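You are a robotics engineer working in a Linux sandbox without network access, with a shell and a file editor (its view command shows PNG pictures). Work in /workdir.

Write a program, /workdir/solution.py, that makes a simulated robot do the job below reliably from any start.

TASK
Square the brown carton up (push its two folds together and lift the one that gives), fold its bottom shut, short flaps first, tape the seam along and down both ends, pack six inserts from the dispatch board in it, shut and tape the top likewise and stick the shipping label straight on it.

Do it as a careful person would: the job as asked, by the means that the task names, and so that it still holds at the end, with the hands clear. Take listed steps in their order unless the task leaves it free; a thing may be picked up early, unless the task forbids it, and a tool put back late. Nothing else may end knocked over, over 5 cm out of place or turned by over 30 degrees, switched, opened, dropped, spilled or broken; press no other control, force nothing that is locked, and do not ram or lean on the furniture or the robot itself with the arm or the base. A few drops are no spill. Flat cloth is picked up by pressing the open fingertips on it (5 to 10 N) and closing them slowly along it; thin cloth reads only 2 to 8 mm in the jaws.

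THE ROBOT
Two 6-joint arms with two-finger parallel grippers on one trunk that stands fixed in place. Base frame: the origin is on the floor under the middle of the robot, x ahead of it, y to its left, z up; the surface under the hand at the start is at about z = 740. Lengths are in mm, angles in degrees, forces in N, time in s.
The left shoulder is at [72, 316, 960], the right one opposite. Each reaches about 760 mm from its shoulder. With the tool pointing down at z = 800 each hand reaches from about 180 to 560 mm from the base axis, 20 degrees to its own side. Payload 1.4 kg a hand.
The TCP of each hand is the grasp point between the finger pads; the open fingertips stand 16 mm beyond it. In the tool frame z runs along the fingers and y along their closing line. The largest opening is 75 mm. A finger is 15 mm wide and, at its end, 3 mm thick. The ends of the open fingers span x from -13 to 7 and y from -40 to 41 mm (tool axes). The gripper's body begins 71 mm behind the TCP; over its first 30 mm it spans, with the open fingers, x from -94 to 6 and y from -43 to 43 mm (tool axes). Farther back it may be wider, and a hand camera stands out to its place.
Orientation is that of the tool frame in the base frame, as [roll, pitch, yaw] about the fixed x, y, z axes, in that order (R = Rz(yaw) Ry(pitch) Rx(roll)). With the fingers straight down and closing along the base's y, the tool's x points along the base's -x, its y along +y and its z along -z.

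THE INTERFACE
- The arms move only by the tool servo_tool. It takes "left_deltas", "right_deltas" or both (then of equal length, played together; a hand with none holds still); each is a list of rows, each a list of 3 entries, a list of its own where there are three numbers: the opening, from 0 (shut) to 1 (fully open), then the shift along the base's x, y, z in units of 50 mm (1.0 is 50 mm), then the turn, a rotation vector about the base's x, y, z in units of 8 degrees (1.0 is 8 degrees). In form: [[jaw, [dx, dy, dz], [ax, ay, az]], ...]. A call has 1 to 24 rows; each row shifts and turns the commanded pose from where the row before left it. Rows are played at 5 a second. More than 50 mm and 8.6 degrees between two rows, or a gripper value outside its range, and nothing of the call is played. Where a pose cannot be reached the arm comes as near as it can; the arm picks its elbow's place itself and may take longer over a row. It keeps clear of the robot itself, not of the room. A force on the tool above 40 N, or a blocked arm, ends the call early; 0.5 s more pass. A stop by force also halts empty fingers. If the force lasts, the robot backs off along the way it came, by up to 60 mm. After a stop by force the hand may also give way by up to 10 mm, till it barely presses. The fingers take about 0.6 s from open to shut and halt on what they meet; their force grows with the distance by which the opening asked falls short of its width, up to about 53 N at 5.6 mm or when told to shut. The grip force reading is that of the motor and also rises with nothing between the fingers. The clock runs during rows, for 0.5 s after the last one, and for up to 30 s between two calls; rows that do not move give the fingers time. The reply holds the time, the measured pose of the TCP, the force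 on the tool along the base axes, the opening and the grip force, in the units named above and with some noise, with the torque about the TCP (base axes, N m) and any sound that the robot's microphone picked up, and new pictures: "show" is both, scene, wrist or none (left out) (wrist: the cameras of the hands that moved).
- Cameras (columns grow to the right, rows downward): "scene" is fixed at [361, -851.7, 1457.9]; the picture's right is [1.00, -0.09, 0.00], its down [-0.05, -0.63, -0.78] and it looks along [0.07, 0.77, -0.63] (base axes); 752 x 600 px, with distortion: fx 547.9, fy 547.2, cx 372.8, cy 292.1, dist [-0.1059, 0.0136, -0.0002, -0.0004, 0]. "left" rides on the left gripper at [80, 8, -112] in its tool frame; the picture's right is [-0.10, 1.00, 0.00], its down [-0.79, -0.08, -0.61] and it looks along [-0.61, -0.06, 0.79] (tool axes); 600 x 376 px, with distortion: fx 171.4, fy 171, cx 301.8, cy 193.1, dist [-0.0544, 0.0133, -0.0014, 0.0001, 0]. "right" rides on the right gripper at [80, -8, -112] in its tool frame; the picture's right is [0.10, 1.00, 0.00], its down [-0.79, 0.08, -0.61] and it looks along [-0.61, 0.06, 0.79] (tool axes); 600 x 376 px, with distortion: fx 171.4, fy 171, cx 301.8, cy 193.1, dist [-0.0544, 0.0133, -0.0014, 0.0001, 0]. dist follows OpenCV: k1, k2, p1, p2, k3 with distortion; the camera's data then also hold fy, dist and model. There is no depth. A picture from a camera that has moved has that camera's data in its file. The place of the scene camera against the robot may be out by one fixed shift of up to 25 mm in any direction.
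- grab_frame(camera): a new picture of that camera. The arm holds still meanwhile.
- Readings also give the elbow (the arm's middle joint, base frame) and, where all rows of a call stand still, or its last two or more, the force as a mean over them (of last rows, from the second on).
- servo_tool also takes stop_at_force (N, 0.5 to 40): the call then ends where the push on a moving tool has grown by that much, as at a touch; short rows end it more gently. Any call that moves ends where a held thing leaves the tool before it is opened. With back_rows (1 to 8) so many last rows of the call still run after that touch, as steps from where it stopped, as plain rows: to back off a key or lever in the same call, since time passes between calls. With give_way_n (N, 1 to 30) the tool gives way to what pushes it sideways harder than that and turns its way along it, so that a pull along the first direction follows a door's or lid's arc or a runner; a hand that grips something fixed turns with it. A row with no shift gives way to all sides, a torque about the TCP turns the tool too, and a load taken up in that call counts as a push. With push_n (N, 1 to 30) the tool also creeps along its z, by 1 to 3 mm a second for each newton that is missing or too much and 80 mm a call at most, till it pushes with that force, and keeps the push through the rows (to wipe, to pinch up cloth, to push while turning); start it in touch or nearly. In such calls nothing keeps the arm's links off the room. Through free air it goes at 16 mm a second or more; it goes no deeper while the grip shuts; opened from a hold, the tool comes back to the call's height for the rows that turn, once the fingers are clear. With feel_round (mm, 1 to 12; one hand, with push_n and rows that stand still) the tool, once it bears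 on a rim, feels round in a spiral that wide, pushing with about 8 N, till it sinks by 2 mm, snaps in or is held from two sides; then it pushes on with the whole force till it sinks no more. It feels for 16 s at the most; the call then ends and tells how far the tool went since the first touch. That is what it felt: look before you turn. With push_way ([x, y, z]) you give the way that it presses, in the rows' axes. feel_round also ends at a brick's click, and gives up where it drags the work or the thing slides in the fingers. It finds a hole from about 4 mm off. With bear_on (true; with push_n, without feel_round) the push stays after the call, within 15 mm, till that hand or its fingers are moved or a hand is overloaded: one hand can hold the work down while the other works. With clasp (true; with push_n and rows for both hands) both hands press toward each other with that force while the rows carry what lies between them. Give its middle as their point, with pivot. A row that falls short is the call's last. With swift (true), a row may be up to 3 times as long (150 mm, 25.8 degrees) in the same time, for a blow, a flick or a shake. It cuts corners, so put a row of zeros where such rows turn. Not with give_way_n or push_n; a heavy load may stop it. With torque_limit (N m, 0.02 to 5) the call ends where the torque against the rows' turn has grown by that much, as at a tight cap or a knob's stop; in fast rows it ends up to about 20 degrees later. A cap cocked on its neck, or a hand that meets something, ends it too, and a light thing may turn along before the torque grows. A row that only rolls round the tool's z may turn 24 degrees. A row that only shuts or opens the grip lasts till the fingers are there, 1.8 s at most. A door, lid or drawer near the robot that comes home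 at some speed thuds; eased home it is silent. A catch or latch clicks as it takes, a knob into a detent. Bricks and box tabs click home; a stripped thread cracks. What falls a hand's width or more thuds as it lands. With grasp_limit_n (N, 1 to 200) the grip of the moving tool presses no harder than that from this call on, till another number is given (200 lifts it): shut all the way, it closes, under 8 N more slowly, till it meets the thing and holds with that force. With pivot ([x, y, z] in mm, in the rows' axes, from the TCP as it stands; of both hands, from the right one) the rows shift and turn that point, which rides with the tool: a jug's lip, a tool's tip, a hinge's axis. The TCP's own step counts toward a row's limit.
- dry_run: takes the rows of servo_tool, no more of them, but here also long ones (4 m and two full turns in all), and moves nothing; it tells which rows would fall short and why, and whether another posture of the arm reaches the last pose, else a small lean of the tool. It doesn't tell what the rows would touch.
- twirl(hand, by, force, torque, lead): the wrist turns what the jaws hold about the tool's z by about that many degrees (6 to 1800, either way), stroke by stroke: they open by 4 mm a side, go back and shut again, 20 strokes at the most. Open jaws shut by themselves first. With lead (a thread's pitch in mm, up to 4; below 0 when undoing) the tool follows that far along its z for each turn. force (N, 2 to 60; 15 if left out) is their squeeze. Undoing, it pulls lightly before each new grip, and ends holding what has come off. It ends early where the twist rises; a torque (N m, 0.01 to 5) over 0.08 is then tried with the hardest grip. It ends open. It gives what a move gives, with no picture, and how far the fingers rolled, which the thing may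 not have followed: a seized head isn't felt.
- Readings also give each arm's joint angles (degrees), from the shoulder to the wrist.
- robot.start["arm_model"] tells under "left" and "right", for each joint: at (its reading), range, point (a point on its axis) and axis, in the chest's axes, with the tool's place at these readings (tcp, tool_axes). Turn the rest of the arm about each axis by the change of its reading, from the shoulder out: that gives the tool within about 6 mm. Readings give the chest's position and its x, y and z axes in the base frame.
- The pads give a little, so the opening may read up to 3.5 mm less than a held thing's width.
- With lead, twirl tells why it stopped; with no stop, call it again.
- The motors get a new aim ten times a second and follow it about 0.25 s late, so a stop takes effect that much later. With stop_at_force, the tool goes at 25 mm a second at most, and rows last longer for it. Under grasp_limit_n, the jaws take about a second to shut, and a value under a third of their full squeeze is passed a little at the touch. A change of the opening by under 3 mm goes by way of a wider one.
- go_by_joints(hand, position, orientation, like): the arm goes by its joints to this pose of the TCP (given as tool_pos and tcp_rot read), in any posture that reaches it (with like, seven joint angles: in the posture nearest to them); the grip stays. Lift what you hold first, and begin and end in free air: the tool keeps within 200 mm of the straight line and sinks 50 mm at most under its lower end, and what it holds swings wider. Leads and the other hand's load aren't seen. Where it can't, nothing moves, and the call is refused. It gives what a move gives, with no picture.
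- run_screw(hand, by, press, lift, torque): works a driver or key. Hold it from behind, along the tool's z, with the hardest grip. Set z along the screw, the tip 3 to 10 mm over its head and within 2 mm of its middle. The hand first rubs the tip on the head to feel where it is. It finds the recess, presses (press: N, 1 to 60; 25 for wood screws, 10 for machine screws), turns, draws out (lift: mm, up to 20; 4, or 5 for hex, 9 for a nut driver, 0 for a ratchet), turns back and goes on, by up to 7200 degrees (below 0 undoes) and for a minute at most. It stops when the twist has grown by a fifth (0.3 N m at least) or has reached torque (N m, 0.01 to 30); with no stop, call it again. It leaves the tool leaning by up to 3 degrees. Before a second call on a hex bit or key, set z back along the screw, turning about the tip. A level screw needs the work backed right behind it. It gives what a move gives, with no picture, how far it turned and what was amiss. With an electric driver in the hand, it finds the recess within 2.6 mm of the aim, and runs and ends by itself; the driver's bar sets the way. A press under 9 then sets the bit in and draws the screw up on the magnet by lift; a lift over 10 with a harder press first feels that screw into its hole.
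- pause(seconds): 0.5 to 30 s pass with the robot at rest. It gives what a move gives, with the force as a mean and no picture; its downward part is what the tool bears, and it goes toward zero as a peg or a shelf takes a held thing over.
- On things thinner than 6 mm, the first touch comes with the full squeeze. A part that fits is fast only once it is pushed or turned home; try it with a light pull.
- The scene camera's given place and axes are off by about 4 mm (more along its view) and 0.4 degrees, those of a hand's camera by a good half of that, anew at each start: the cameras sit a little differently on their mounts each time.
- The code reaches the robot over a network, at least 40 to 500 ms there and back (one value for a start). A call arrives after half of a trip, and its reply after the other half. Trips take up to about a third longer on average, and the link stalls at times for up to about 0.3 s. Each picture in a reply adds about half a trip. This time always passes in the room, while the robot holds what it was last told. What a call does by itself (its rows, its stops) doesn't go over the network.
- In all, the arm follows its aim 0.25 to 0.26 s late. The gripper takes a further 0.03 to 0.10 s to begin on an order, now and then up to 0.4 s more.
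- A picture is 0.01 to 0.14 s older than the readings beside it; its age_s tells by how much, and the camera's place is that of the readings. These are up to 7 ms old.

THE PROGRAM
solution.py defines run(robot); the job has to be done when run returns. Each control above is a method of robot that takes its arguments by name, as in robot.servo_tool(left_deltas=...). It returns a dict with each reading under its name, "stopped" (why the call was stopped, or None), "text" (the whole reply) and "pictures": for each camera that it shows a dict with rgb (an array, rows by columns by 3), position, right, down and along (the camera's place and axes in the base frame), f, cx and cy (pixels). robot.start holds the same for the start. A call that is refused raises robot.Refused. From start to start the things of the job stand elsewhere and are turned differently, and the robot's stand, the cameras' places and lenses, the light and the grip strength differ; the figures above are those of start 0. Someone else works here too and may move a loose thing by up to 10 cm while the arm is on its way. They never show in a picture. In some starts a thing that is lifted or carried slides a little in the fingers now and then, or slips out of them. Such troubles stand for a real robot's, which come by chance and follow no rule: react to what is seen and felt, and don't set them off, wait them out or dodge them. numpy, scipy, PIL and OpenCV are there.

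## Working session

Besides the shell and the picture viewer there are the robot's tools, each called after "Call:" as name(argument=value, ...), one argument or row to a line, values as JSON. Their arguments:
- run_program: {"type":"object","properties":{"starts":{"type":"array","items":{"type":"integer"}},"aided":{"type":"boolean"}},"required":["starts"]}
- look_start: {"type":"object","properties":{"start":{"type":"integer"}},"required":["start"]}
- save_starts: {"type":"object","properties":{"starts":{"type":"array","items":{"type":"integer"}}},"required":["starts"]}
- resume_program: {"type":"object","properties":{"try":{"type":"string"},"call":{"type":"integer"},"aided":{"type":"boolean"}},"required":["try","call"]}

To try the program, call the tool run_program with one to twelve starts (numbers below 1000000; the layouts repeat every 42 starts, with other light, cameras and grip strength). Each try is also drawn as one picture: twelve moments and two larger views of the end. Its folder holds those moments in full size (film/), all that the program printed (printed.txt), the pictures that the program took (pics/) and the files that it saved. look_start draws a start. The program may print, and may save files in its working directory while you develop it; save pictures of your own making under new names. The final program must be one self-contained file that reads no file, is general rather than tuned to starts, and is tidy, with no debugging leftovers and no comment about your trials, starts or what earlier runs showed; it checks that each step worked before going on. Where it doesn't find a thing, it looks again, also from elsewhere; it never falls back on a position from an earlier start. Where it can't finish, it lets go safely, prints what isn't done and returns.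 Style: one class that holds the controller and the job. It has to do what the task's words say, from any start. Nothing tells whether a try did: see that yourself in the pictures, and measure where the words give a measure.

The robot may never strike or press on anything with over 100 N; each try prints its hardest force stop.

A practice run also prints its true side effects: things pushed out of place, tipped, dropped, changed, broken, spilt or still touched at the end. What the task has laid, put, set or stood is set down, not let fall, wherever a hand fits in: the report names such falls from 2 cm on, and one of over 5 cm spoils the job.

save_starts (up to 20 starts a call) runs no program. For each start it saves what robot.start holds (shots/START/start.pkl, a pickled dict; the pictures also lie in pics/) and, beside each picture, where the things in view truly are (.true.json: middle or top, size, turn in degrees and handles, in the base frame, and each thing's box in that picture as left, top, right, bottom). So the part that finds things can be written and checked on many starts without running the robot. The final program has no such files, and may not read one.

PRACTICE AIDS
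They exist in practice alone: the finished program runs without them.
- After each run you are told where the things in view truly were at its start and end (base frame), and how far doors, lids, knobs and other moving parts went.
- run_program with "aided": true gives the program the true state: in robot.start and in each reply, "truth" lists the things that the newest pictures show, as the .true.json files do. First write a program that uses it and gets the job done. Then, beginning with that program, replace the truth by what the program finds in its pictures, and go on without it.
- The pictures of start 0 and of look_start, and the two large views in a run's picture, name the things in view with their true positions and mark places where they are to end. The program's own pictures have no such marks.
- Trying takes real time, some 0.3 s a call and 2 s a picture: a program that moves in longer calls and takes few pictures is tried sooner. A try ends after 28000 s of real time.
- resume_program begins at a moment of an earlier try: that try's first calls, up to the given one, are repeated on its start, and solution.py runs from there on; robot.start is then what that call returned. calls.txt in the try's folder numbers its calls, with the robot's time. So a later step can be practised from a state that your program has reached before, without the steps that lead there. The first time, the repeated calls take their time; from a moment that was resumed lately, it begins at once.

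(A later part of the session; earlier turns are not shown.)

```bash
cd /workdir; cat dev/src/55_fold.py dev/src/58_pick.py
```

```text
    # ---------------------------------------------------------------- moving the carton, folding its flaps

    def free_place(self, x, y, yaw):
        """The place nearest to this one where the standing carton is on the table and clear of the other things."""
        shifts = self.random.uniform(-1, 1, (600, 3)) ** 3 * [130, 130, 0]
        places = shifts + [x, y, yaw]
        lack = (np.maximum(25 - self.gap(places, 250, 180), 0)
                + np.maximum(97 + 20 * abs(cos(yaw)) - self.on_table(places), 0))
        return places[np.argmin(np.linalg.norm(shifts, axis=1) + 5 * lack)]

    def tumble(self, posture, place, flaps):
        """Clasps the carton on the near side of its balance point, so that it swings over as it is lifted."""
        square, half = (90, 122) if self.posture == "lying" else (180, 87)
        before, after = self.known["carton"], np.r_[place, 90, flaps]
        start = pose(place=balance(self.things["carton"])) @ turn(Z, before[2] - square) @ shift(-32, 0, -2)
        end = pose(place=balance(carton_parts(after, posture))) @ turn(Z, after[2] - square)
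        corners = put(inverse(start), np.vstack([put(frame, sizes * list(itertools.product((-1, 1), repeat=3)))
                                                 for frame, sizes in self.things["carton"]]))
        share = np.array([0, 0, 0, 0, 0.2, 0.4, 0.6, 0.8, 1, 1, 1, 1])
        clear = np.array([0, 0, 0, 35, 35, 35, 35, 35, 35, 15, -8, 0])
        out = half + np.r_[30, np.zeros(10), 35]
        path = blend(start, end, share) @ shift(-0.6 * share * np.maximum(clear, 0))
        path[:, 2, 3] = TABLE + clear - rotate(turn(Y, 90 * share)[:, None], corners)[..., 2].min(1)
        ways = {}
        for hand in HANDS:
            def way(lean, pitch, sweep, roll):
                return placed(path @ sideways(hand, lean, pitch + sweep * share) @ turn(Z, hand * roll),
                              TIP + np.multiply.outer(cos(roll), HEEL - TIP), put(path, np.outer(hand * out, Y)))

            ways[hand] = way(*self.choose("turn the carton over", lambda *o: self.touching(hand, way(*o), 0, 1),
                                          (55, 62, 45, 35), (42, 30, 54, 18), (60, 45), (0, 30, -30, -60, 60, -90)))
        self.approach(ways)
        squeeze = np.array([0] + 9 * [4.5] + [0])[:, None] * path[1:, :3, 1]
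        for rows, step in ((slice(0, 2), 6), (slice(2, 10), 12), (slice(10, 11), 10)):
            self.move({h: ways[h][1:][rows] for h in HANDS},
                      {h: (0.7 * Z * (clear[1:, None] > 0) - h * squeeze)[rows] for h in HANDS}, step=step)
        self.posture = posture
        self.note("carton", after)

    def at_flap(self, flap, angles, reach, tool, point=HEEL, off=0, along=0):
        """Poses of the shut fingers on a flap's outer face, so far from its crease; and the flap's axes.

        The tool's turn is given as if the flap's crease ran along x.
        """
        values = self.known["carton"] + np.multiply.outer(angles - self.known["carton"][4 + flap], np.eye(12)[4 + flap])
        frame = carton_parts(values, self.posture)[4 + flap][0]
        tool = turn(Z, self.known["carton"][2] - (90 if flap % 2 else 180)) @ tool
        return placed(tool, point, put(frame, stack(along, 2 + off, reach - FLAP / 2))), frame

    def fold_short_flaps(self, furthest):
        """Presses both short flaps in at once, far enough for them to stay down."""
        flap = {LEFT: 1, RIGHT: 3}

        def way(hand, pitch, off=0):
            angles = np.r_[np.linspace(min(self.known["carton"][4 + flap[hand]], 50), furthest, 11), furthest]
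            lean = np.interp(angles, (0, 40, 90, 120, 140, 160), (50, 42, 38, 33, 24, 11))
            return self.at_flap(flap[hand], angles, 66, sideways(hand, lean, pitch),
                                HEEL + np.outer(np.interp(angles, (60, 120), (0, 1)), TOE - HEEL), off)

        pitch = {h: self.choose("fold a short flap", lambda p: self.rating(h, way(h, p)[0], 0, ignore=("carton",)),
                                (88, 78, 68, 58, 98))[0] for h in HANDS}
        self.approach({h: way(h, pitch[h], 30)[0] for h in HANDS})
        self.move({h: way(h, pitch[h])[0][0] for h in HANDS}, step=12, rest=False)
        self.track(*({h: way(h, pitch[h])[i] for h in HANDS} for i in (0, 1)), -2 * Y, 9)
        self.move({h: way(h, pitch[h])[0][[9, 8, 7, 6, 4, 2, 1]] for h in HANDS}, step=15)
        self.expect(flaps=self.known["carton"][4:8] * [1, 0, 1, 0] + [0, 85, 0, 85])

    def drag(self, place):
        """Pinches a long flap, a standing one if possible, and slides the carton round by it."""
        places = level(np.linspace(self.known["carton"][:3], place, 7))
        path = places[np.r_[0, 0:7, 6]] @ inverse(places[0])
        reach = FLAP / 2 + np.array([35, -20, -17, -17, -17, -17, -17, -17, 35])

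        def way(flap, along, tilt, about):
            flaps = np.array([frame for frame, _ in self.things["carton"][4:8]])
            return path @ flaps[flap.astype(int)] @ shift(along, 0, reach) @ turn(Y, 180 + tilt) @ turn(Z, about)

        flaps = [flap for flap in (0, 2) if self.known["carton"][4 + flap] < self.known["carton"][6 - flap] + 20]
        found = {h: self.best(lambda *o: self.touching(h, way(*o), 0.7, 1),
                              flaps, (0, 35, -35, 70, -70), (0, 20, -20, 38, -38, 50, -50), (0, 180)) for h in HANDS}
        hand = max(HANDS, key=lambda h: found[h][0])
        print("   choose drag", hand, found[hand][1], round(found[hand][0], 2))  # DEBUG
        poses = way(*found[hand][1])
        self.approach({hand: poses}, {hand: 0.7})
        self.move({hand: poses[1]}, step=15)
        self.grip(hand, 0)
        if self.opening(hand) < 1:
            self.grip(hand, 0.7)
            return self.move({hand: poses[0]})
        self.track({hand: poses[np.r_[2:8, 7]]}, {hand: places}, 0 * Z, 5, free=(1, 1, 0))
        self.move({hand: poses[7]})
        self.grip(hand, 0.7)
        self.move({hand: poses[8]})
        self.expect(place)
        if place[2] > 225:
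            values = self.known["carton"]
            self.note("carton", np.r_[values[:4] - [0, 0, 180, 0], np.roll(values[4:].reshape(2, 4), 2, 1).ravel()])

    def fold_long_flap(self, hand):
        """Folds the long flap on a hand's side down once, so that it leans inward. The other hand steadies the carton."""
        flap, hands = 1 + hand, HANDS if hand == LEFT else (RIGHT,)
        if hand == RIGHT:
            self.hold_flap()
        angles = np.linspace(min(self.known["carton"][4 + flap], 30), 99, 9)

        def way(h, pitch, lean, off=0):
            if h == hand:
                return self.at_flap(flap, angles, 64, sideways(h, lean - angles / 13, pitch), off=off)
            return self.at_flap(0, 0 * angles, -18, sideways(h, lean, pitch), off=off)

        grip = {h: self.choose("fold a long flap", lambda *o: self.rating(h, way(h, *o)[0], 0, ignore=("carton",)),
                               (58, 45, 70, 32, 82), (55, 45, 35)) for h in hands}
        self.approach({h: way(h, *grip[h], 25)[0][:1] for h in hands})
        self.move({h: way(h, *grip[h])[0][0] for h in hands}, step=10, rest=False)
        self.track(*({h: way(h, *grip[h])[i] for h in hands} for i in (0, 1)), -1.5 * Y, 7)
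        self.move({h: way(h, *grip[h], 22)[0][[7, 5, 2]] for h in hands}, step=18)
        if hand == RIGHT:
            self.let_flap_go()
        self.expect(flaps=np.where(np.arange(4) == flap, 45, self.known["carton"][4:8]))

    def fold_over_short_flaps(self):
        """The right hand lies across both short flaps, which would jam a long one. The left turns the far one in by its corner."""
        values, near = self.known["carton"], self.things["carton"][4]
        carton, angles = carton_frame(values, self.posture), np.r_[values[6], np.linspace(values[6], 54, 6), 67, 80, 60]
        flaps, half = carton_parts(values + np.outer(angles - values[6], np.eye(12)[6]), self.posture)[6]

        def pinch(tilt, along, about):
            return (flaps @ shift(-along, 0, FLAP / 2 - 18) @ turn(Y, 180 - tilt) @ turn(Z, about)
                    @ shift(z=np.r_[-50, np.zeros(8), -55]))

        def bridge(across, yaw, roll):
            tool = carton @ turn(Z, yaw) @ aligned((cos(48), 0, -sin(48)), Z) @ turn(Z, roll)
            return eased(RIGHT, placed(tool, HEEL, put(carton, stack([25, 55, 55], across, [155, 85, 39]))))

        def rating(hand, ways, *parts):
            return np.minimum(self.rating(hand, ways, 0.1, ignore=("carton",)),
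                              self.room(hand, solve(hand, ways), 0, parts=parts).min(-1) / 20 + 0.5)

        left = pinch(*self.choose("turn a long flap", lambda *o: rating(LEFT, pinch(*o), near),
                                  (60, 70, 50, 78), (98, 88), (180, 0)))
        right = bridge(*self.choose("hold the short flaps", lambda *o: rating(RIGHT, bridge(*o), near, *zip(flaps[3:7], 4 * [half])),
                                    (45, 55, 35, 25), (8, 16, 0, -8), (0, 10, -10, 20, -20)))
        self.approach({LEFT: left, RIGHT: right}, {LEFT: 0.6})
        self.move({LEFT: left[1]}, step=15)
        self.grip(LEFT, 0)
        if self.opening(LEFT) > 1:
            self.move({LEFT: left[[1, 1]], RIGHT: right[1:]}, {h: np.outer((0, -3), Z) for h in HANDS}, step=12)
            self.move({LEFT: left[2:7]}, {LEFT: -3 * Z}, step=14)
            self.move({RIGHT: right[1::-1]}, step=15)
            self.move({LEFT: left[7:9]}, {LEFT: -2 * Z}, step=14)
            self.call("pause", seconds=3)
            self.expect(flaps=(values[4], 86, 45, 86))
            left = left[:7:-1]
        self.grip(LEFT, 0.3)
        self.move({LEFT: left[0]}, step=15)

    def bring(self, place, within):
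        """Moves the carton until it is seen at the place."""
        for attempt in range(5):
            miss = self.known["carton"][:3] - place
            if max(abs(miss[0]), abs(miss[1]) / 1.5, 3 * abs(wrap(miss[2], 180))) < within + 4 * max(attempt - 1, 0):
                return
            shut = self.known["carton"][[4, 6]].min() > 85
            (self.slide if shut else self.drag)(np.r_[place[:2], self.known["carton"][2] - wrap(miss[2] - 20, 180) - 20])
            self.look_at_carton(flaps=np.full(4, 0 if shut else 10))
        raise RuntimeError("the carton does not come to its place")

    def fold_shut(self):
        """Folds the short flaps in, and the long ones over them at the place for taping."""
        self.look_at_carton(flaps=np.full(4, 45))
        for attempt in range(4):
            if self.known["carton"][[5, 7]].min() > 65 - 4 * attempt:
                break
            self.bring(self.free_place(425, -22, 90), 25)
            self.fold_short_flaps(160 if self.posture == "on flaps" else 138)
            self.look_at_carton(flaps=(5, 45, 5, 45))
        else:
            raise RuntimeError("the short flaps do not stay down")
        for attempt in range(6):
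            right, left = self.known["carton"][[4, 6]] > 30
            if not (right or left) and (attempt or self.posture == "upright"):
                self.bring(self.free_place(435, -25, 90), 22)
                self.fold_over_short_flaps()
            else:
                self.bring(self.taping_place(), 16)
                if right and left:
                    return
                self.fold_long_flap(RIGHT if left else LEFT)
            self.look_at_carton(flaps=(45, 14, 45, 14))
        raise RuntimeError("the long flaps do not stay folded")

    # ---------------------------------------------------------------- picking up and putting down

    def pick(self, hand, name, height, grasp, jaw, widths, retreat=(0, 0, 70)):
        """Takes a thing by a grasp in its own frame, after a last look from close by. Tells whether it has it."""
        before = self.known[name]
        above = eased(hand, level(before, height) @ shift(*retreat) @ grasp)
        self.approach({hand: np.array([above, level(before, height) @ grasp])}, {hand: jaw})
        values = self.look(name, (15, 15, 6), (hand,), [self.picture(hand)])
        if np.linalg.norm(values[:2] - before[:2]) > 12 or not self.jaw[hand]:
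            return False
        tool = level(values, height) @ grasp
        self.move({hand: [blend(above, tool, 0.5), tool]}, step=12)
        self.settle(hand, within=2)
        self.grip(hand, 0)
        if widths[0] < self.opening(hand) < widths[1]:
            del self.things[name]
            return True
        self.grip(hand, jaw)
        self.move({hand: above})
        return False

    def carry(self, hand, frame, weight, centre, balls, point):
        """Notes what the hand holds: its frame in the tool's, and its weight, balls and working point."""
        self.held[hand], self.point[hand] = frame, put(frame, point)
        self.load[hand] = weight, put(frame, centre), np.column_stack([put(frame, balls[:, :3]), balls[:, 3]])

    def release(self, hand, jaw):
        """Lets the held thing sink onto what is under it, and opens the hand."""
        self.load[hand], self.point[hand] = None, TIP
        self.move({hand: self.wanted(hand)})
        self.grip(hand, jaw)

    @staticmethod
    def gun_grasp(tilt, about):
        return shift(-58, -18.5, -1) @ turn(Y, 180 - tilt) @ turn(Z, about)

    def take_gun(self, about, *places):
        """Grips the gun's handle so that it can be laid at these places: with about 180 the camera faces its roll."""
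        for _ in range(4):
            frames = level(np.array([self.known["gun"], *places]), GUN_HEIGHT)
            grasp = self.gun_grasp(*self.choose("take the tape gun", lambda *o: self.rating(
                RIGHT, frames @ self.gun_grasp(*o), 0.7, 2, ("gun", "table", "taping board")),
                (10, 3, 17) if about else (20, 10, 30, 0), (about,)))
            if self.pick(RIGHT, "gun", GUN_HEIGHT, grasp, 0.7, (16, 26)):
                self.carry(RIGHT, inverse(grasp), GUN_WEIGHT, GUN_BALANCE, GUN_BALLS, ROLLER)
                if about:
                    self.check_gun((12, 8, 0))
                return self.move({RIGHT: [self.wanted(RIGHT), shift(z=100) @ self.wanted(RIGHT)]}, step=15)
        raise RuntimeError("the tape gun cannot be taken")

    def check_gun(self, spread=(14, 2, 20)):
        """Sees how far the gun has slid along the tool's x and z, and turned about its y."""
        view = self.picture(RIGHT)
        grip = view["pose"] @ inverse(self.mount[RIGHT])

        def slid(values):
            return shift(values[..., 0], 0, values[..., 1]) @ turn(Y, values[..., 2]) @ self.held[RIGHT]

        def rings(values):
            return [(grip @ slid(values) @ shift(36, 8, 24), np.array([radius, radius, 0.1])) for radius in (55, 38)]

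        values, found = self.fit(rings, [view], np.zeros(3), spread)
        print("   in hand", values, round(found, 2), put(slid(values), ROLLER) - self.point[RIGHT])  # DEBUG
        if found > 0.3:
            self.carry(RIGHT, slid(values), GUN_WEIGHT, GUN_BALANCE, GUN_BALLS, ROLLER)

    def lay_gun(self, place):
        tool = level(place, GUN_HEIGHT) @ inverse(self.held[RIGHT])
        self.approach({RIGHT: np.array([shift(z=75) @ tool, tool])})
        if self.point[RIGHT][0] > 0:
            self.check_gun()
            tool = level(place, GUN_HEIGHT) @ inverse(self.held[RIGHT])
        self.move({RIGHT: [shift(z=25) @ tool, shift(z=7) @ tool]}, step=8)
        self.release(RIGHT, 0.7)
        self.move({RIGHT: shift(z=75) @ tool})
        self.note("gun", place)

    def gun_rest(self):
        """Where the gun can lie across its board, clear of the label, for the hand to take it from either side."""
        def frame(x, yaw):
            return level(self.known["taping board"], GUN_HEIGHT) @ shift(x, -88) @ turn(Z, yaw) @ shift(-36, -8)

        rest = frame(*self.best(lambda *o: np.min([
            self.rating(RIGHT, frame(*o) @ self.gun_grasp(*grasp), 0.7, 2, ("gun", "table", "taping board", "carton"))
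            for grasp in ((20, 0), (10, 180))], 0), (28, 8), (0, -15, 15, -30))[1])
        return np.r_[rest[:2, 3], heading(rest[:3, 0])]

    def shift_gun(self, place):
        """Lays the gun at this place, unless it is there."""
        for _ in range(4):
            if (abs(wrap(self.known["gun"] - place)) < (20, 20, 12)).all():
                return
            self.take_gun(0, place)
            self.lay_gun(place)
            self.look("gun", (25, 25, 10), (RIGHT,))
        raise RuntimeError("the tape gun does not come to its place")
```

```bash
cd /workdir; cat dev/src/70_pack.py dev/src/80_label.py dev/src/90_run.py dev/src/99_end.py; cat dev/dv.py; cat dev/lg dev/sm dev/whole dev/fake
```

```text
    # ---------------------------------------------------------------- turning over and packing

    def stand_up(self):
        self.look_at_carton()
        if self.posture == "lying":
            self.tumble("on flaps", self.free_place(410, -40, 90), np.zeros(8))

    def turn_over(self):
        """Two quarter turns bring the carton from its open flaps onto its taped bottom."""
        if self.posture == "on flaps":
            self.look_at_carton()
            self.tumble("on end", self.free_place(430, -20, 180), np.r_[np.zeros(4), np.full(4, 90)])
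        if self.posture == "on end":
            self.look_at_carton(flaps=np.full(4, 8))
            self.tumble("upright", self.free_place(400, 10, 180), self.known["carton"][4:])

    @staticmethod
    def insert_grasp(end, lean, offset):
        return turn(Z, 90 + end) @ shift(offset, 0, 26) @ turn(Y, 180 - lean)

    def lowering(self, along, across, end, lean, offset, roll):
        """Poses of the hand that lead an insert down between the standing flaps to a place on the floor."""
        height = np.array([200, 160, 125, 90, 55, 22, 5])
        place = shift(along - 12 * np.sign(along) * (height > 30), across * np.where(height > 80, 0.6, 1), height - 46)
        return eased(LEFT, carton_frame(self.known["carton"], self.posture) @ place @ turn(X, roll * np.sign(across))
                     @ turn(Z, 90 - end) @ self.insert_grasp(end, lean, offset))

    def pack_one(self, along, across):
        """Moves the farthest of the handy inserts to this place on the carton's floor."""
        def rating(name):
            def rate(end, lean, offset, roll):
                taking = shift(z=np.array([40, 0])) @ level(self.known[name], BOARD_TOP) @ self.insert_grasp(end, lean, offset)
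                return np.minimum(self.rating(LEFT, self.lowering(along, across, end, lean, offset, roll), 0.64, 2, ("table",)),
                                  self.rating(LEFT, taking, 0.9, 2, (name, "table", "dispatch board")) + 0.1)
            return self.best(rate, (0, 180), *(((30, 37, 23), (-12, 0)) if along else ((8, 0, 16, 25, 33), (12, 22, 0))), (6, 0))

        found = {name: rating(name) for name in INSERTS if name not in self.packed}
        name = max(found, key=lambda name: min(found[name][0], 0.4) + np.hypot(*self.known[name][:2] - (60, 300)) / 2000)
        worth, option = found[name]
        print("   choose pack", along, across, name, option, round(worth, 2))  # DEBUG
        if worth < -0.3:
            raise RuntimeError("there is no reach or room to pack an insert")
        grasp = self.insert_grasp(*option[:3])
        if not self.pick(LEFT, name, BOARD_TOP, grasp, 0.92, (42, 52)):
            return
        self.carry(LEFT, inverse(grasp), INSERT_WEIGHT, 17 * Z, INSERT_BALLS, np.zeros(3))
        self.move({LEFT: eased(LEFT, shift(z=70) @ self.wanted(LEFT))}, step=18)
        self.approach({LEFT: self.lowering(along, across, *option)})
        self.glance(LEFT, "carton", (12, 12, 4, 2, 6, 6, 6, 6, 0, 0, 0, 0))
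        for nudge in (0, 7, -7, 13, -13):
            poses = self.lowering(along + nudge, across, *option)
            self.move({LEFT: poses[4 * bool(nudge):5]}, step=16)
            self.settle(LEFT, within=2)
            self.move({LEFT: poses[5]}, step=8)
            if self.error(LEFT)[2] > -7:
                break
        self.move({LEFT: poses[6]}, step=8)
        self.release(LEFT, 0.78)
        self.packed.append(name)
        self.move({LEFT: poses[::-1]}, step=20)

    def pack(self):
        """Fills the end that is farther from the left hand, turns the carton, and fills the other end and the middle."""
        self.look_at_carton(flaps=np.full(4, 8))
        places = list(itertools.product((-85, -85, 0), (-32, 30)))
        for _ in range(14):
            count = len(self.packed)
            if count == len(places):
                return
            if count == 2 and self.known["carton"][2] > 135:
                self.drag(self.free_place(405, -5, 270))
                self.look_at_carton(flaps=np.full(4, 8))
            else:
                self.bring(self.free_place(*((400, 10, 180) if count < 2 else (405, -5, 90))), 35)
                self.pack_one(*places[count])
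        raise RuntimeError("the inserts cannot be taken")

    # ---------------------------------------------------------------- labelling

    @staticmethod
    def label_grasp(pitch, yaw, along, up):
        """Fingers that shut across the label, bend it down by pitch and point askew by yaw, with their end at this place."""
        return placed(turn(X, -pitch) @ turn(Z, yaw) @ aligned(Y, -X), TIP, stack(0, along, up))

    def label_place(self, side):
        return carton_frame(self.known["carton"], self.posture) @ shift(0, 40 * side, 53) @ turn(Z, -90)

    def whiteness(self, view, frame):
        """How pale a label's place is in a picture, from 0 to 1."""
        points = put(frame, stack(np.arange(-30, 31, 5)[:, None], np.arange(-20, 51, 5), 0))
        return np.percentile(self.sample(view["rgb"], self.pixels(view, points)).min(-1), 60) / 255

    def take_label(self, way):
        """Pinches the end of the label that stands out of the feeder and peels it off."""
        for lift in (0, 4, -4, 0):
            self.approach({RIGHT: way()[:3]}, {RIGHT: 0.55})
            view = self.picture(RIGHT)
            before, pale = way()[0], self.whiteness(view, level(self.known["label"], LABEL_TOP))
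            self.look("label", (10, 10, 4), (RIGHT,), [view])
            if np.linalg.norm(twist(before, way()[0])[0]) > 12 or not self.jaw[RIGHT]:
                continue
            poses = shift(z=lift) @ way()
            self.move({RIGHT: poses[1]}, step=10)
            self.settle(RIGHT, within=1.5)
            self.move({RIGHT: poses[2]}, step=8)
            self.grip(RIGHT, 0)
            self.move({RIGHT: poses[3:]}, step=8)
            now = self.whiteness(self.picture(RIGHT), level(self.known["label"], LABEL_TOP))
            print("   pale", round(pale, 2), round(now, 2))  # DEBUG
            if now < 0.7 * pale:
                del self.things["label"]
                return
        raise RuntimeError("the label does not come off its feeder")

    def stick_label(self):
        """Lays the label on a long flap, free end first. The left hand pins it while the right lets go, and presses it on all along."""
        self.look_at_carton(skew=2, flaps=np.zeros(4), place=15)
        self.bring(self.free_place(455, -30, 122), 36)

        def taking(yaw, pitch):
            return level(self.known["label"], LABEL_TOP) @ self.label_grasp(
                pitch, yaw, -41 - np.array([45, 26, 0, 25, 35]), np.array([42, 18, 0, 18, 90]))

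        def laying(yaw, side, first, last):
            chord = first + 12 + (-5 - first) * np.array([0, 0, 0.2, 0.4, 0.6, 0.8, 1, 1, 1])
            back, up = np.array([[0, 0, 0, 0, 0, 0, 0, 35, 45], [35, 0, 0, 0, 0, 0, 0, 25, 70]])
            return self.label_place(side) @ self.label_grasp(
                first + (last - first) * np.array([0, 0, 0.2, 0.4, 0.6, 0.8, 1, 1, 1]), yaw,
                57 - 98 * cos(chord) - back, 98 * sin(chord) + up)

        def pressing(side, slope, about):
            place = self.label_place(side)
            along = np.r_[20, np.repeat([20, 36, 51, 5, -10, -24, -38, -51], 3)]
            tool = place @ turn(Z, about) @ aligned(stack(0, -cos(slope), -sin(slope)), Y)
            return eased(LEFT, placed(tool, TOE, put(place, stack(0, along, np.r_[45, np.tile([12, 0, 12], 8)]))), TOE)

        yaw, pitch, side, first, last = self.choose("take and lay the label", lambda yaw, pitch, *o: np.minimum(
            self.rating(RIGHT, taking(yaw, pitch), 0.4, 4, ("label",)), self.rating(RIGHT, laying(yaw, *o), 0.1, 8, ("label",))),
            (-42, -32, -52, -20), (38, 32, 45), (1, -1), (40, 32, 47), (45, 52, 38))
        self.take_label(lambda: taking(yaw, pitch))
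        self.load[RIGHT] = 0, TIP, np.column_stack([
            put(inverse(self.label_grasp(0, yaw, -41, 0)), [(x, y, -y / 5 - 8) for x in (-20, 20) for y in (0, 40)]), 4 * [25]])
        self.approach({RIGHT: laying(yaw, side, first, last)})
        self.glance(RIGHT, "carton", (8, 8, 3, 0, 0, 0, 0, 0, 0, 0, 0, 0))
        right = laying(yaw, side, first, last)
        self.move({RIGHT: right[1:7]}, step=7)
        self.load[RIGHT] = None
        left = pressing(side, *self.choose("press the label", lambda *o: np.minimum(
            self.rating(LEFT, pressing(side, *o), 0, 8, ("carton",)),
            self.apart(RIGHT, self.goal[RIGHT], solve(LEFT, pressing(side, *o))[:, :3]).min(-1) / 20),
            (75, 65, 85), (0, 20, -20, 40, -40)))
        self.travel(LEFT, left[0], 0)
        self.settle(LEFT)
        for row in range(2, len(left), 3):
            self.move({LEFT: left[[row - 1, row, row]]}, {LEFT: np.outer((0, 0, -7), Z)}, step=12)
            if row == 2:
                self.grip(RIGHT, 0.2)
                self.move({RIGHT: right[7:]}, step=8)
                self.park(RIGHT)
            self.move({LEFT: left[row:row + 2]}, step=12, rest=False)
        self.move({LEFT: left[0]})

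    def check_label(self):
        views = [self.face(hand, balance(self.things["carton"]), 330) for hand in HANDS]
        self.look("carton", np.r_[15, 15, 5, np.zeros(9)], views=views)
        carton, top = self.known["carton"], self.label_place(0)[2, 3]
        values, found = self.fit(block(114, 76, top, top + 1), views, carton[:3], (60, 60, 20))
        print("   label", put(inverse(level(carton)), np.r_[values[:2], 0]), values[2] - carton[2], round(found, 2))  # DEBUG
        if found < SURE or abs(values[2] - carton[2]) > 8:
            raise RuntimeError("the label is not seen to lie straight on the carton")

    # ---------------------------------------------------------------- the job

    def find_things(self):
        views = self.tour()
        self.calibrate(views)
        self.survey(views)
        self.home = self.known["gun"]

    def put_gun_back(self):
        if self.load[RIGHT] and self.load[RIGHT][0]:
            self.lay_gun(self.gun_rest())
        if self.home is not None:
            self.shift_gun(self.home)

    def withdraw(self):
        """Takes the hands off the work. A hand keeps what it carries."""
        for hand in HANDS:
            with contextlib.suppress(RuntimeError, self.robot.Refused):
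                tool = self.wanted(hand)
                if self.load[hand] and self.load[hand][0] and self.opening(hand) < 8:
                    self.load[hand], self.point[hand] = None, TIP
                if not self.load[hand] and 1 < self.opening(hand) < 8:
                    self.grip(hand, 0.4)
                back = 0 if self.load[hand] else 25
                if tool[2, 3] < 1000:
                    self.move({hand: [tool, eased(hand, shift(z=50) @ tool @ shift(z=-back))]}, step=15)
        for hand in sorted(HANDS, key=lambda h: -self.tool(h)[2, 3]):
            with contextlib.suppress(RuntimeError, self.robot.Refused):
                self.park(hand)

    def manage(self, what, step):
        """Tries a step up to three times. Tells whether it worked."""
        for _ in range(3):
            try:
                step()
                return True
            except (RuntimeError, self.robot.Refused) as trouble:
                print(f"Trying to {what}: {trouble}.")
                self.withdraw()
        return False

    def steps(self):
        return [("find the things on the bench", self.find_things), ("square the carton up", self.square_up),
                ("stand it up", self.stand_up), ("fold its bottom shut", self.fold_shut), ("tape the bottom", self.tape),
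                ("turn it over", self.turn_over), ("pack the inserts", self.pack), ("fold its top shut", self.fold_shut),
                ("tape the top", self.tape), ("put the tape gun back", self.put_gun_back),
                ("stick the label on", self.stick_label), ("confirm the label", self.check_label)]

    def run(self):
        steps = self.steps()
        while steps and self.manage(*steps[0]):
            print("Done:", steps.pop(0)[0])
        if steps:
            print("Not done:", ", ".join(what for what, _ in steps))
            self.manage("put the tape gun back", self.put_gun_back)
        self.withdraw()


def run(robot):
    CartonJob(robot).run()
"""development wrapper: logging, checkpoints, truth"""
import os; os.environ["OMP_NUM_THREADS"]=os.environ["OPENBLAS_NUM_THREADS"]="1"
import re,sys,time,pickle,builtins,traceback
import job
from job import *
np.set_printoptions(precision=1,suppress=True,linewidth=170)
_f=None
def print(*a):
    global _f
    if _f is None: _f=open('log.txt','a') if '/runs/' in os.getcwd() else sys.stdout
    builtins.print(*a,file=_f,flush=True)
job.print=print
def slim(v): return {k:x for k,x in v.items() if k!='edges'}
class Fake:
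    Refused=KeyError
    def __init__(s,n=0): s.start=pickle.load(open(f'/workdir/shots/{n}/start.pkl','rb')); s.job=None; s.rows=0; s.layout=pickle.load(open('/workdir/dev/layouts.pk','rb'))[n]
    def __getattr__(s,name):
        def f(**k):
            r=dict(s.start); j=s.job
            if name=='grab_frame': return {k:r[k] for k in('pictures','text','stopped')}
            s.rows+=max([len(v) for n,v in k.items() if n.endswith('deltas')]+[0]); r['t']=s.rows/5
            for h in HANDS:
                M=forward(h,j.goal[h]-j.offset[h]); r[NAME[h]+'_tool_pos']=M[:3,3]; r[NAME[h]+'_tcp_rot']=Rotation.from_matrix(M[:3,:3]).as_euler('xyz',degrees=True); r[NAME[h]+'_opening']=75*j.jaw[h]
            return r
        return f
class Dev(CartonJob):
    def __init__(s,robot):
        s.n=0; s.truth={}; s.t0=time.time(); s.fake=isinstance(robot,Fake); s.fresh=set(); s.inserts_true=[]; s.gauge=np.eye(4); s.verbose=s.watch=False
        if s.fake: robot.job=s
        super().__init__(robot); s.heed(robot.start)
    def joints(s,h,read=None):
        return s.goal[h] if s.fake and h in s.goal else super().joints(h,read)
    def pick(s,hand,name,height,grasp,jaw,widths,*a,**k):
        s.width={hand:np.mean(widths)}; return super().pick(hand,name,height,grasp,jaw,widths,*a,**k)
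    def opening(s,h):
        o=super().opening(h)
        return max(o,getattr(s,'width',{}).get(h,2)) if s.fake else o
    def taped(s,C):
        r=super().taped(C) if not s.fake else np.full(28,s.fake_tape>0)
        return r
    def roll(s,*a):
        r=super().roll(*a)
        if s.fake: s.fake_tape=1; return 3
        return r
    def whiteness(s,*a): return super().whiteness(*a) if not s.fake else s.jaw[RIGHT]
    def manage(s,what,step):
        def f():
            try: step()
            except Exception:
                print('FAIL',what,'>'.join(f'{f.name}:{f.lineno}' for f in traceback.extract_tb(sys.exc_info()[2])[1:6]),sys.exc_info()[1]); s.log('at'); s.scene(f'fail{s.n:04}'); raise
        s.save('s%02d'%s.step_no); s.step_no+=1
        return super().manage(what,f)
    def steps(s): return super().steps()[s.step_no:s.last_step]
    step_no=0; last_step=None
    def tape(s): s.fake_tape=0; super().tape()
    def heed(s,r):
        if r.get('truth'):
            s.fresh={t['name'] for t in r['truth']}
            for t in r['truth']:
                if t['name']!='insert': s.truth[t['name']]=t
            s.inserts_true=[t for t in r['truth'] if t['name']=='insert']
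    def call(s,name,**k):
        r=super().call(name,**k); s.n+=1; s.heed(r)
        x=[l for l in r['text'].split('\n') if l and not l.startswith(('t:','left_','right_','chest','left joints','right joints','truth'))]
        if x and not s.fake and name!='grab_frame': print(f'  [{s.n}] !',str(x)[:300])
        return r
    def picture(s,h):
        v=super().picture(h); v['truth']=s.reading.get('truth'); v['n']=s.n; return v
    def check_label(s):
        if not s.fake: super().check_label()
    def tour(s):
        if not s.fake: return super().tour()
        for h in HANDS: s.goal[h]=np.array([-35.0,-15,115,45,90,0]); s.command[h]=forward(h,s.goal[h])
        s.call('pause')
    def calibrate(s,V):
        if not s.fake: super().calibrate(V); print('offsets',s.offset)
    def survey(s,V):
        if s.fake:
            o=s.robot.layout
            for k in('leaflet','taping board','gun','label','dispatch board'): s.note(k,o[k])
            s.note('table edge',o['table']); s.note('carton',np.r_[o['carton'],2.2,np.zeros(8)])
            for k,v in zip(INSERTS,o['inserts']): s.note(k,v)
            return
        super().survey(V)
        T={}; I={}
        for v in V:
            for t in v['truth'] or []:
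                T[t['name']]=t
        ks=[(a,b) for a,b in(('dispatch board','dispatch board'),('taping board','taping board'),('shipping label','label'),('blue tape gun','gun')) if a in T]
        if len(ks)>2:
            A=np.array([T[a]['centre'][:2] for a,b in ks]); B=np.array([s.known[b][:2] for a,b in ks]); a,b=A-A.mean(0),B-B.mean(0)
            s.gauge=placed(turn(Z,np.degrees(np.arctan2((a[:,0]*b[:,1]-a[:,1]*b[:,0]).sum(),(a*b).sum()))),np.r_[A.mean(0),0],np.r_[B.mean(0),0])
            print('gauge',s.gauge[:2,3],round(heading(s.gauge[:3,0]),2),'residual',(B-put(s.gauge,np.c_[A,0*A[:,0]])[:,:2]).ravel())
    def fit(s,shape,views,guess,spread,hiding=()):
        if s.fake: return np.array(guess,float),0.6
        s.last_fit=(views,guess,spread); return super().fit(shape,views,guess,spread,hiding)
    def look(s,name,spread,*a,**k):
        g=s.known[name].copy()
        try: return super().look(name,spread,*a,**k)
        finally:
            if not s.fake:
                if name=='carton': s.angles()
                pickle.dump(dict(name=name,guess=g,spread=spread,posture=s.posture,views=[slim(v) for v in s.last_fit[0]],got=s.known[name],gauge=s.gauge,things=s.things),open(f'look{s.n:04}.pk','wb')); s.last_fit=None
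    def move(s,poses,*a,**k):
        super().move(poses,*a,**k)
        if s.verbose: s.log(sys._getframe(1).f_code.co_name+':'+str(sys._getframe(1).f_lineno),list(poses))
        if s.watch and not s.fake: s.scene(f'w{s.n:04}')
    def true_roller(s):
        g=s.truth.get('blue tape gun')
        if not s.load[RIGHT] or not g or 'blue tape gun' not in s.fresh or s.load[RIGHT][0]<1: return ''
        k=s.known['carton']; t=s.true_carton(); C=carton_frame(k,s.posture); read=put(inverse(C),put(s.tool(RIGHT),s.point[RIGHT])); want=put(inverse(C),put(s.wanted(RIGHT),s.point[RIGHT]))
        if t is not None: C=carton_frame(np.r_[t[:2],k[2]+wrap(t[3]-k[2],180),90],s.posture)
        C=inverse(C)@s.gauge; c=put(C,g['centre']); v=put(C,g['handles'][0])-c; a=np.arctan2(v[2],v[0])+np.arctan2(18.5,93)
        p=c+[-141*np.cos(a)+50*np.sin(a),-141*v[1]/93,-141*np.sin(a)-50*np.cos(a)]
        return f'want{want.round()} read{read.round()} true{p.round()} a{np.degrees(a):.0f} F{(s.force[RIGHT]@carton_frame(k,s.posture)[:3,:3]).round()} o{s.opening(RIGHT):.0f}'
    def save(s,name):
        if s.fake: return
        s.last_fit=None
        if 'views' in s.__dict__: s.views=[slim(v) for v in s.views]
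        pickle.dump({k:v for k,v in s.__dict__.items() if k not in('robot',) and not callable(v)},open(name+'.pkl','wb')); print('== checkpoint',name,'call',s.n,'t',s.reading['t'],'real',round(time.time()-s.t0))
    def load_(s,run,name):
        d=pickle.load(open(f'/workdir/runs/{run}/{name}.pkl','rb'))
        for k in('t0','reading','fake','verbose','watch'): d.pop(k,0)
        s.__dict__.update(d)
    def log(s,tag,hs=HANDS):
        o=f'[{s.n}] {tag} t={s.reading["t"]:.0f}'
        for h in hs: o+=f' | {NAME[h][0]} p{put(s.tool(h),s.point[h])} e{s.error(h)} F{s.force[h]} o{s.opening(h):.0f}'+(f' q{s.goal[h].round()}' if s.fake else '')
        print(o)
    def scene(s,name=None):
        if s.fake: return
        from PIL import Image
        r=s.call('grab_frame',camera='scene')
        if name: Image.fromarray(r['pictures']['scene']['rgb']).save(name+'_scene.png')
        s.angles()
    def shot(s,name,*hs):
        from PIL import Image
        V=[s.picture(h) for h in hs]
        if s.fake: return V
        for h,v in zip(hs,V): Image.fromarray(v['rgb']).save(f'{name}_{NAME[h]}.png')
        pickle.dump(V,open(name+'.pk','wb')); return V
    def true_carton(s):
        t={k[13:]:v for k,v in s.truth.items() if k in s.fresh and k.startswith('brown carton')}
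        for a,b in(('left wall','right wall'),('','back wall')):
            if a in t and b in t:
                l,r=put(s.gauge,np.array([t[a]['centre'],t[b]['centre']],float)); break
        else: return None
        ax=rotate(s.gauge,np.array(t[b]['axis']))
        return np.r_[(l+r)/2,heading(l-r)+(0 if a else -90) if abs(l-r)[2]<60 else heading(ax)-90]
    def angles(s):
        o=' '.join(f"{k[13:].replace(' bottom flap','B').replace(' top flap','T').replace(' wall','W').replace('front','f').replace('back','b').replace('left','l').replace('right','r')}={v['now']:.0f}" for k,v in sorted(s.truth.items()) if 'now' in v and k in s.fresh and abs(v['now'])>1.5)
        c=s.truth.get('brown carton')
        if s.true_roller(): return print(f'[{s.n}]',s.true_roller(),s.true_carton(),' '.join(x for x in o.split() if x[:2] in('fT','bT','fB','bB') and float(x.split('=')[1])>20))
        print('      true',s.true_carton(),o,'tilt',c and 'brown carton' in s.fresh and c['tilt'])
def guarded(f):
    def run(robot):
        c=Dev(robot)
        try: f(c)
        except Exception:
            print(traceback.format_exc()[-700:]); c.log('died'); c.scene('died'); c.save('died')
    return run
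cd /workdir/runs; n=$(ls -d */ | tail -1 | cut -c1-3); for d in ${2:-$n}_start${3:-*}; do echo "# $d"; tail -3 $d/printed.txt | cut -c1-200; sed 's/  */ /g; s/\[ /[/g; s/ \]/]/g; s/\. / /g; s/\.\]/]/g; s/ F\[[^]]*\]//g' $d/log.txt | grep -Ev '^ *(File|self\.|~|\^|super|raise|return)' | awk -v J=${J:-1} '{ if (J && $1=="true") printf " =%s", substr($0,6); else printf "\n%s", $0 }' | grep -E "${G:-.}" | cut -c1-${1:-200}; done
cd /workdir/runs; n=$(ls -d */ | tail -1 | cut -c1-3); for d in ${1:-$n}_start*; do echo "# $d: $(grep -c '^Done' $d/log.txt) done; t=$(grep checkpoint $d/log.txt | awk '{printf "%d ", $7}') real $(grep checkpoint $d/log.txt | tail -1 | awk '{print $9}')"; grep -E '^(FAIL|Not done|[A-Za-z]*Error)|label \[|rips|! .*(thud|stop|force|reach|left the|crack|slid)' $d/log.txt | grep -v "look label" | sed 's/  */ /g' | cut -c1-${2:-190} | uniq | head -${3:-12}; done
cd /workdir; bash dev/build
{ echo 'import os; os.environ["OMP_NUM_THREADS"]=os.environ["OPENBLAS_NUM_THREADS"]="1"'; cat dev/job.py; grep -Ev '^(import job|from job import|job.print=|import os;)' dev/dv.py; echo 'cv2.setNumThreads(1)'; echo '@guarded'; echo 'def run(c): c.run()'; } > solution.py
cd /workdir; bash dev/build; timeout 300 python3 -c "
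import solution as S
S.run(S.Fake(${1:-0}))"
```

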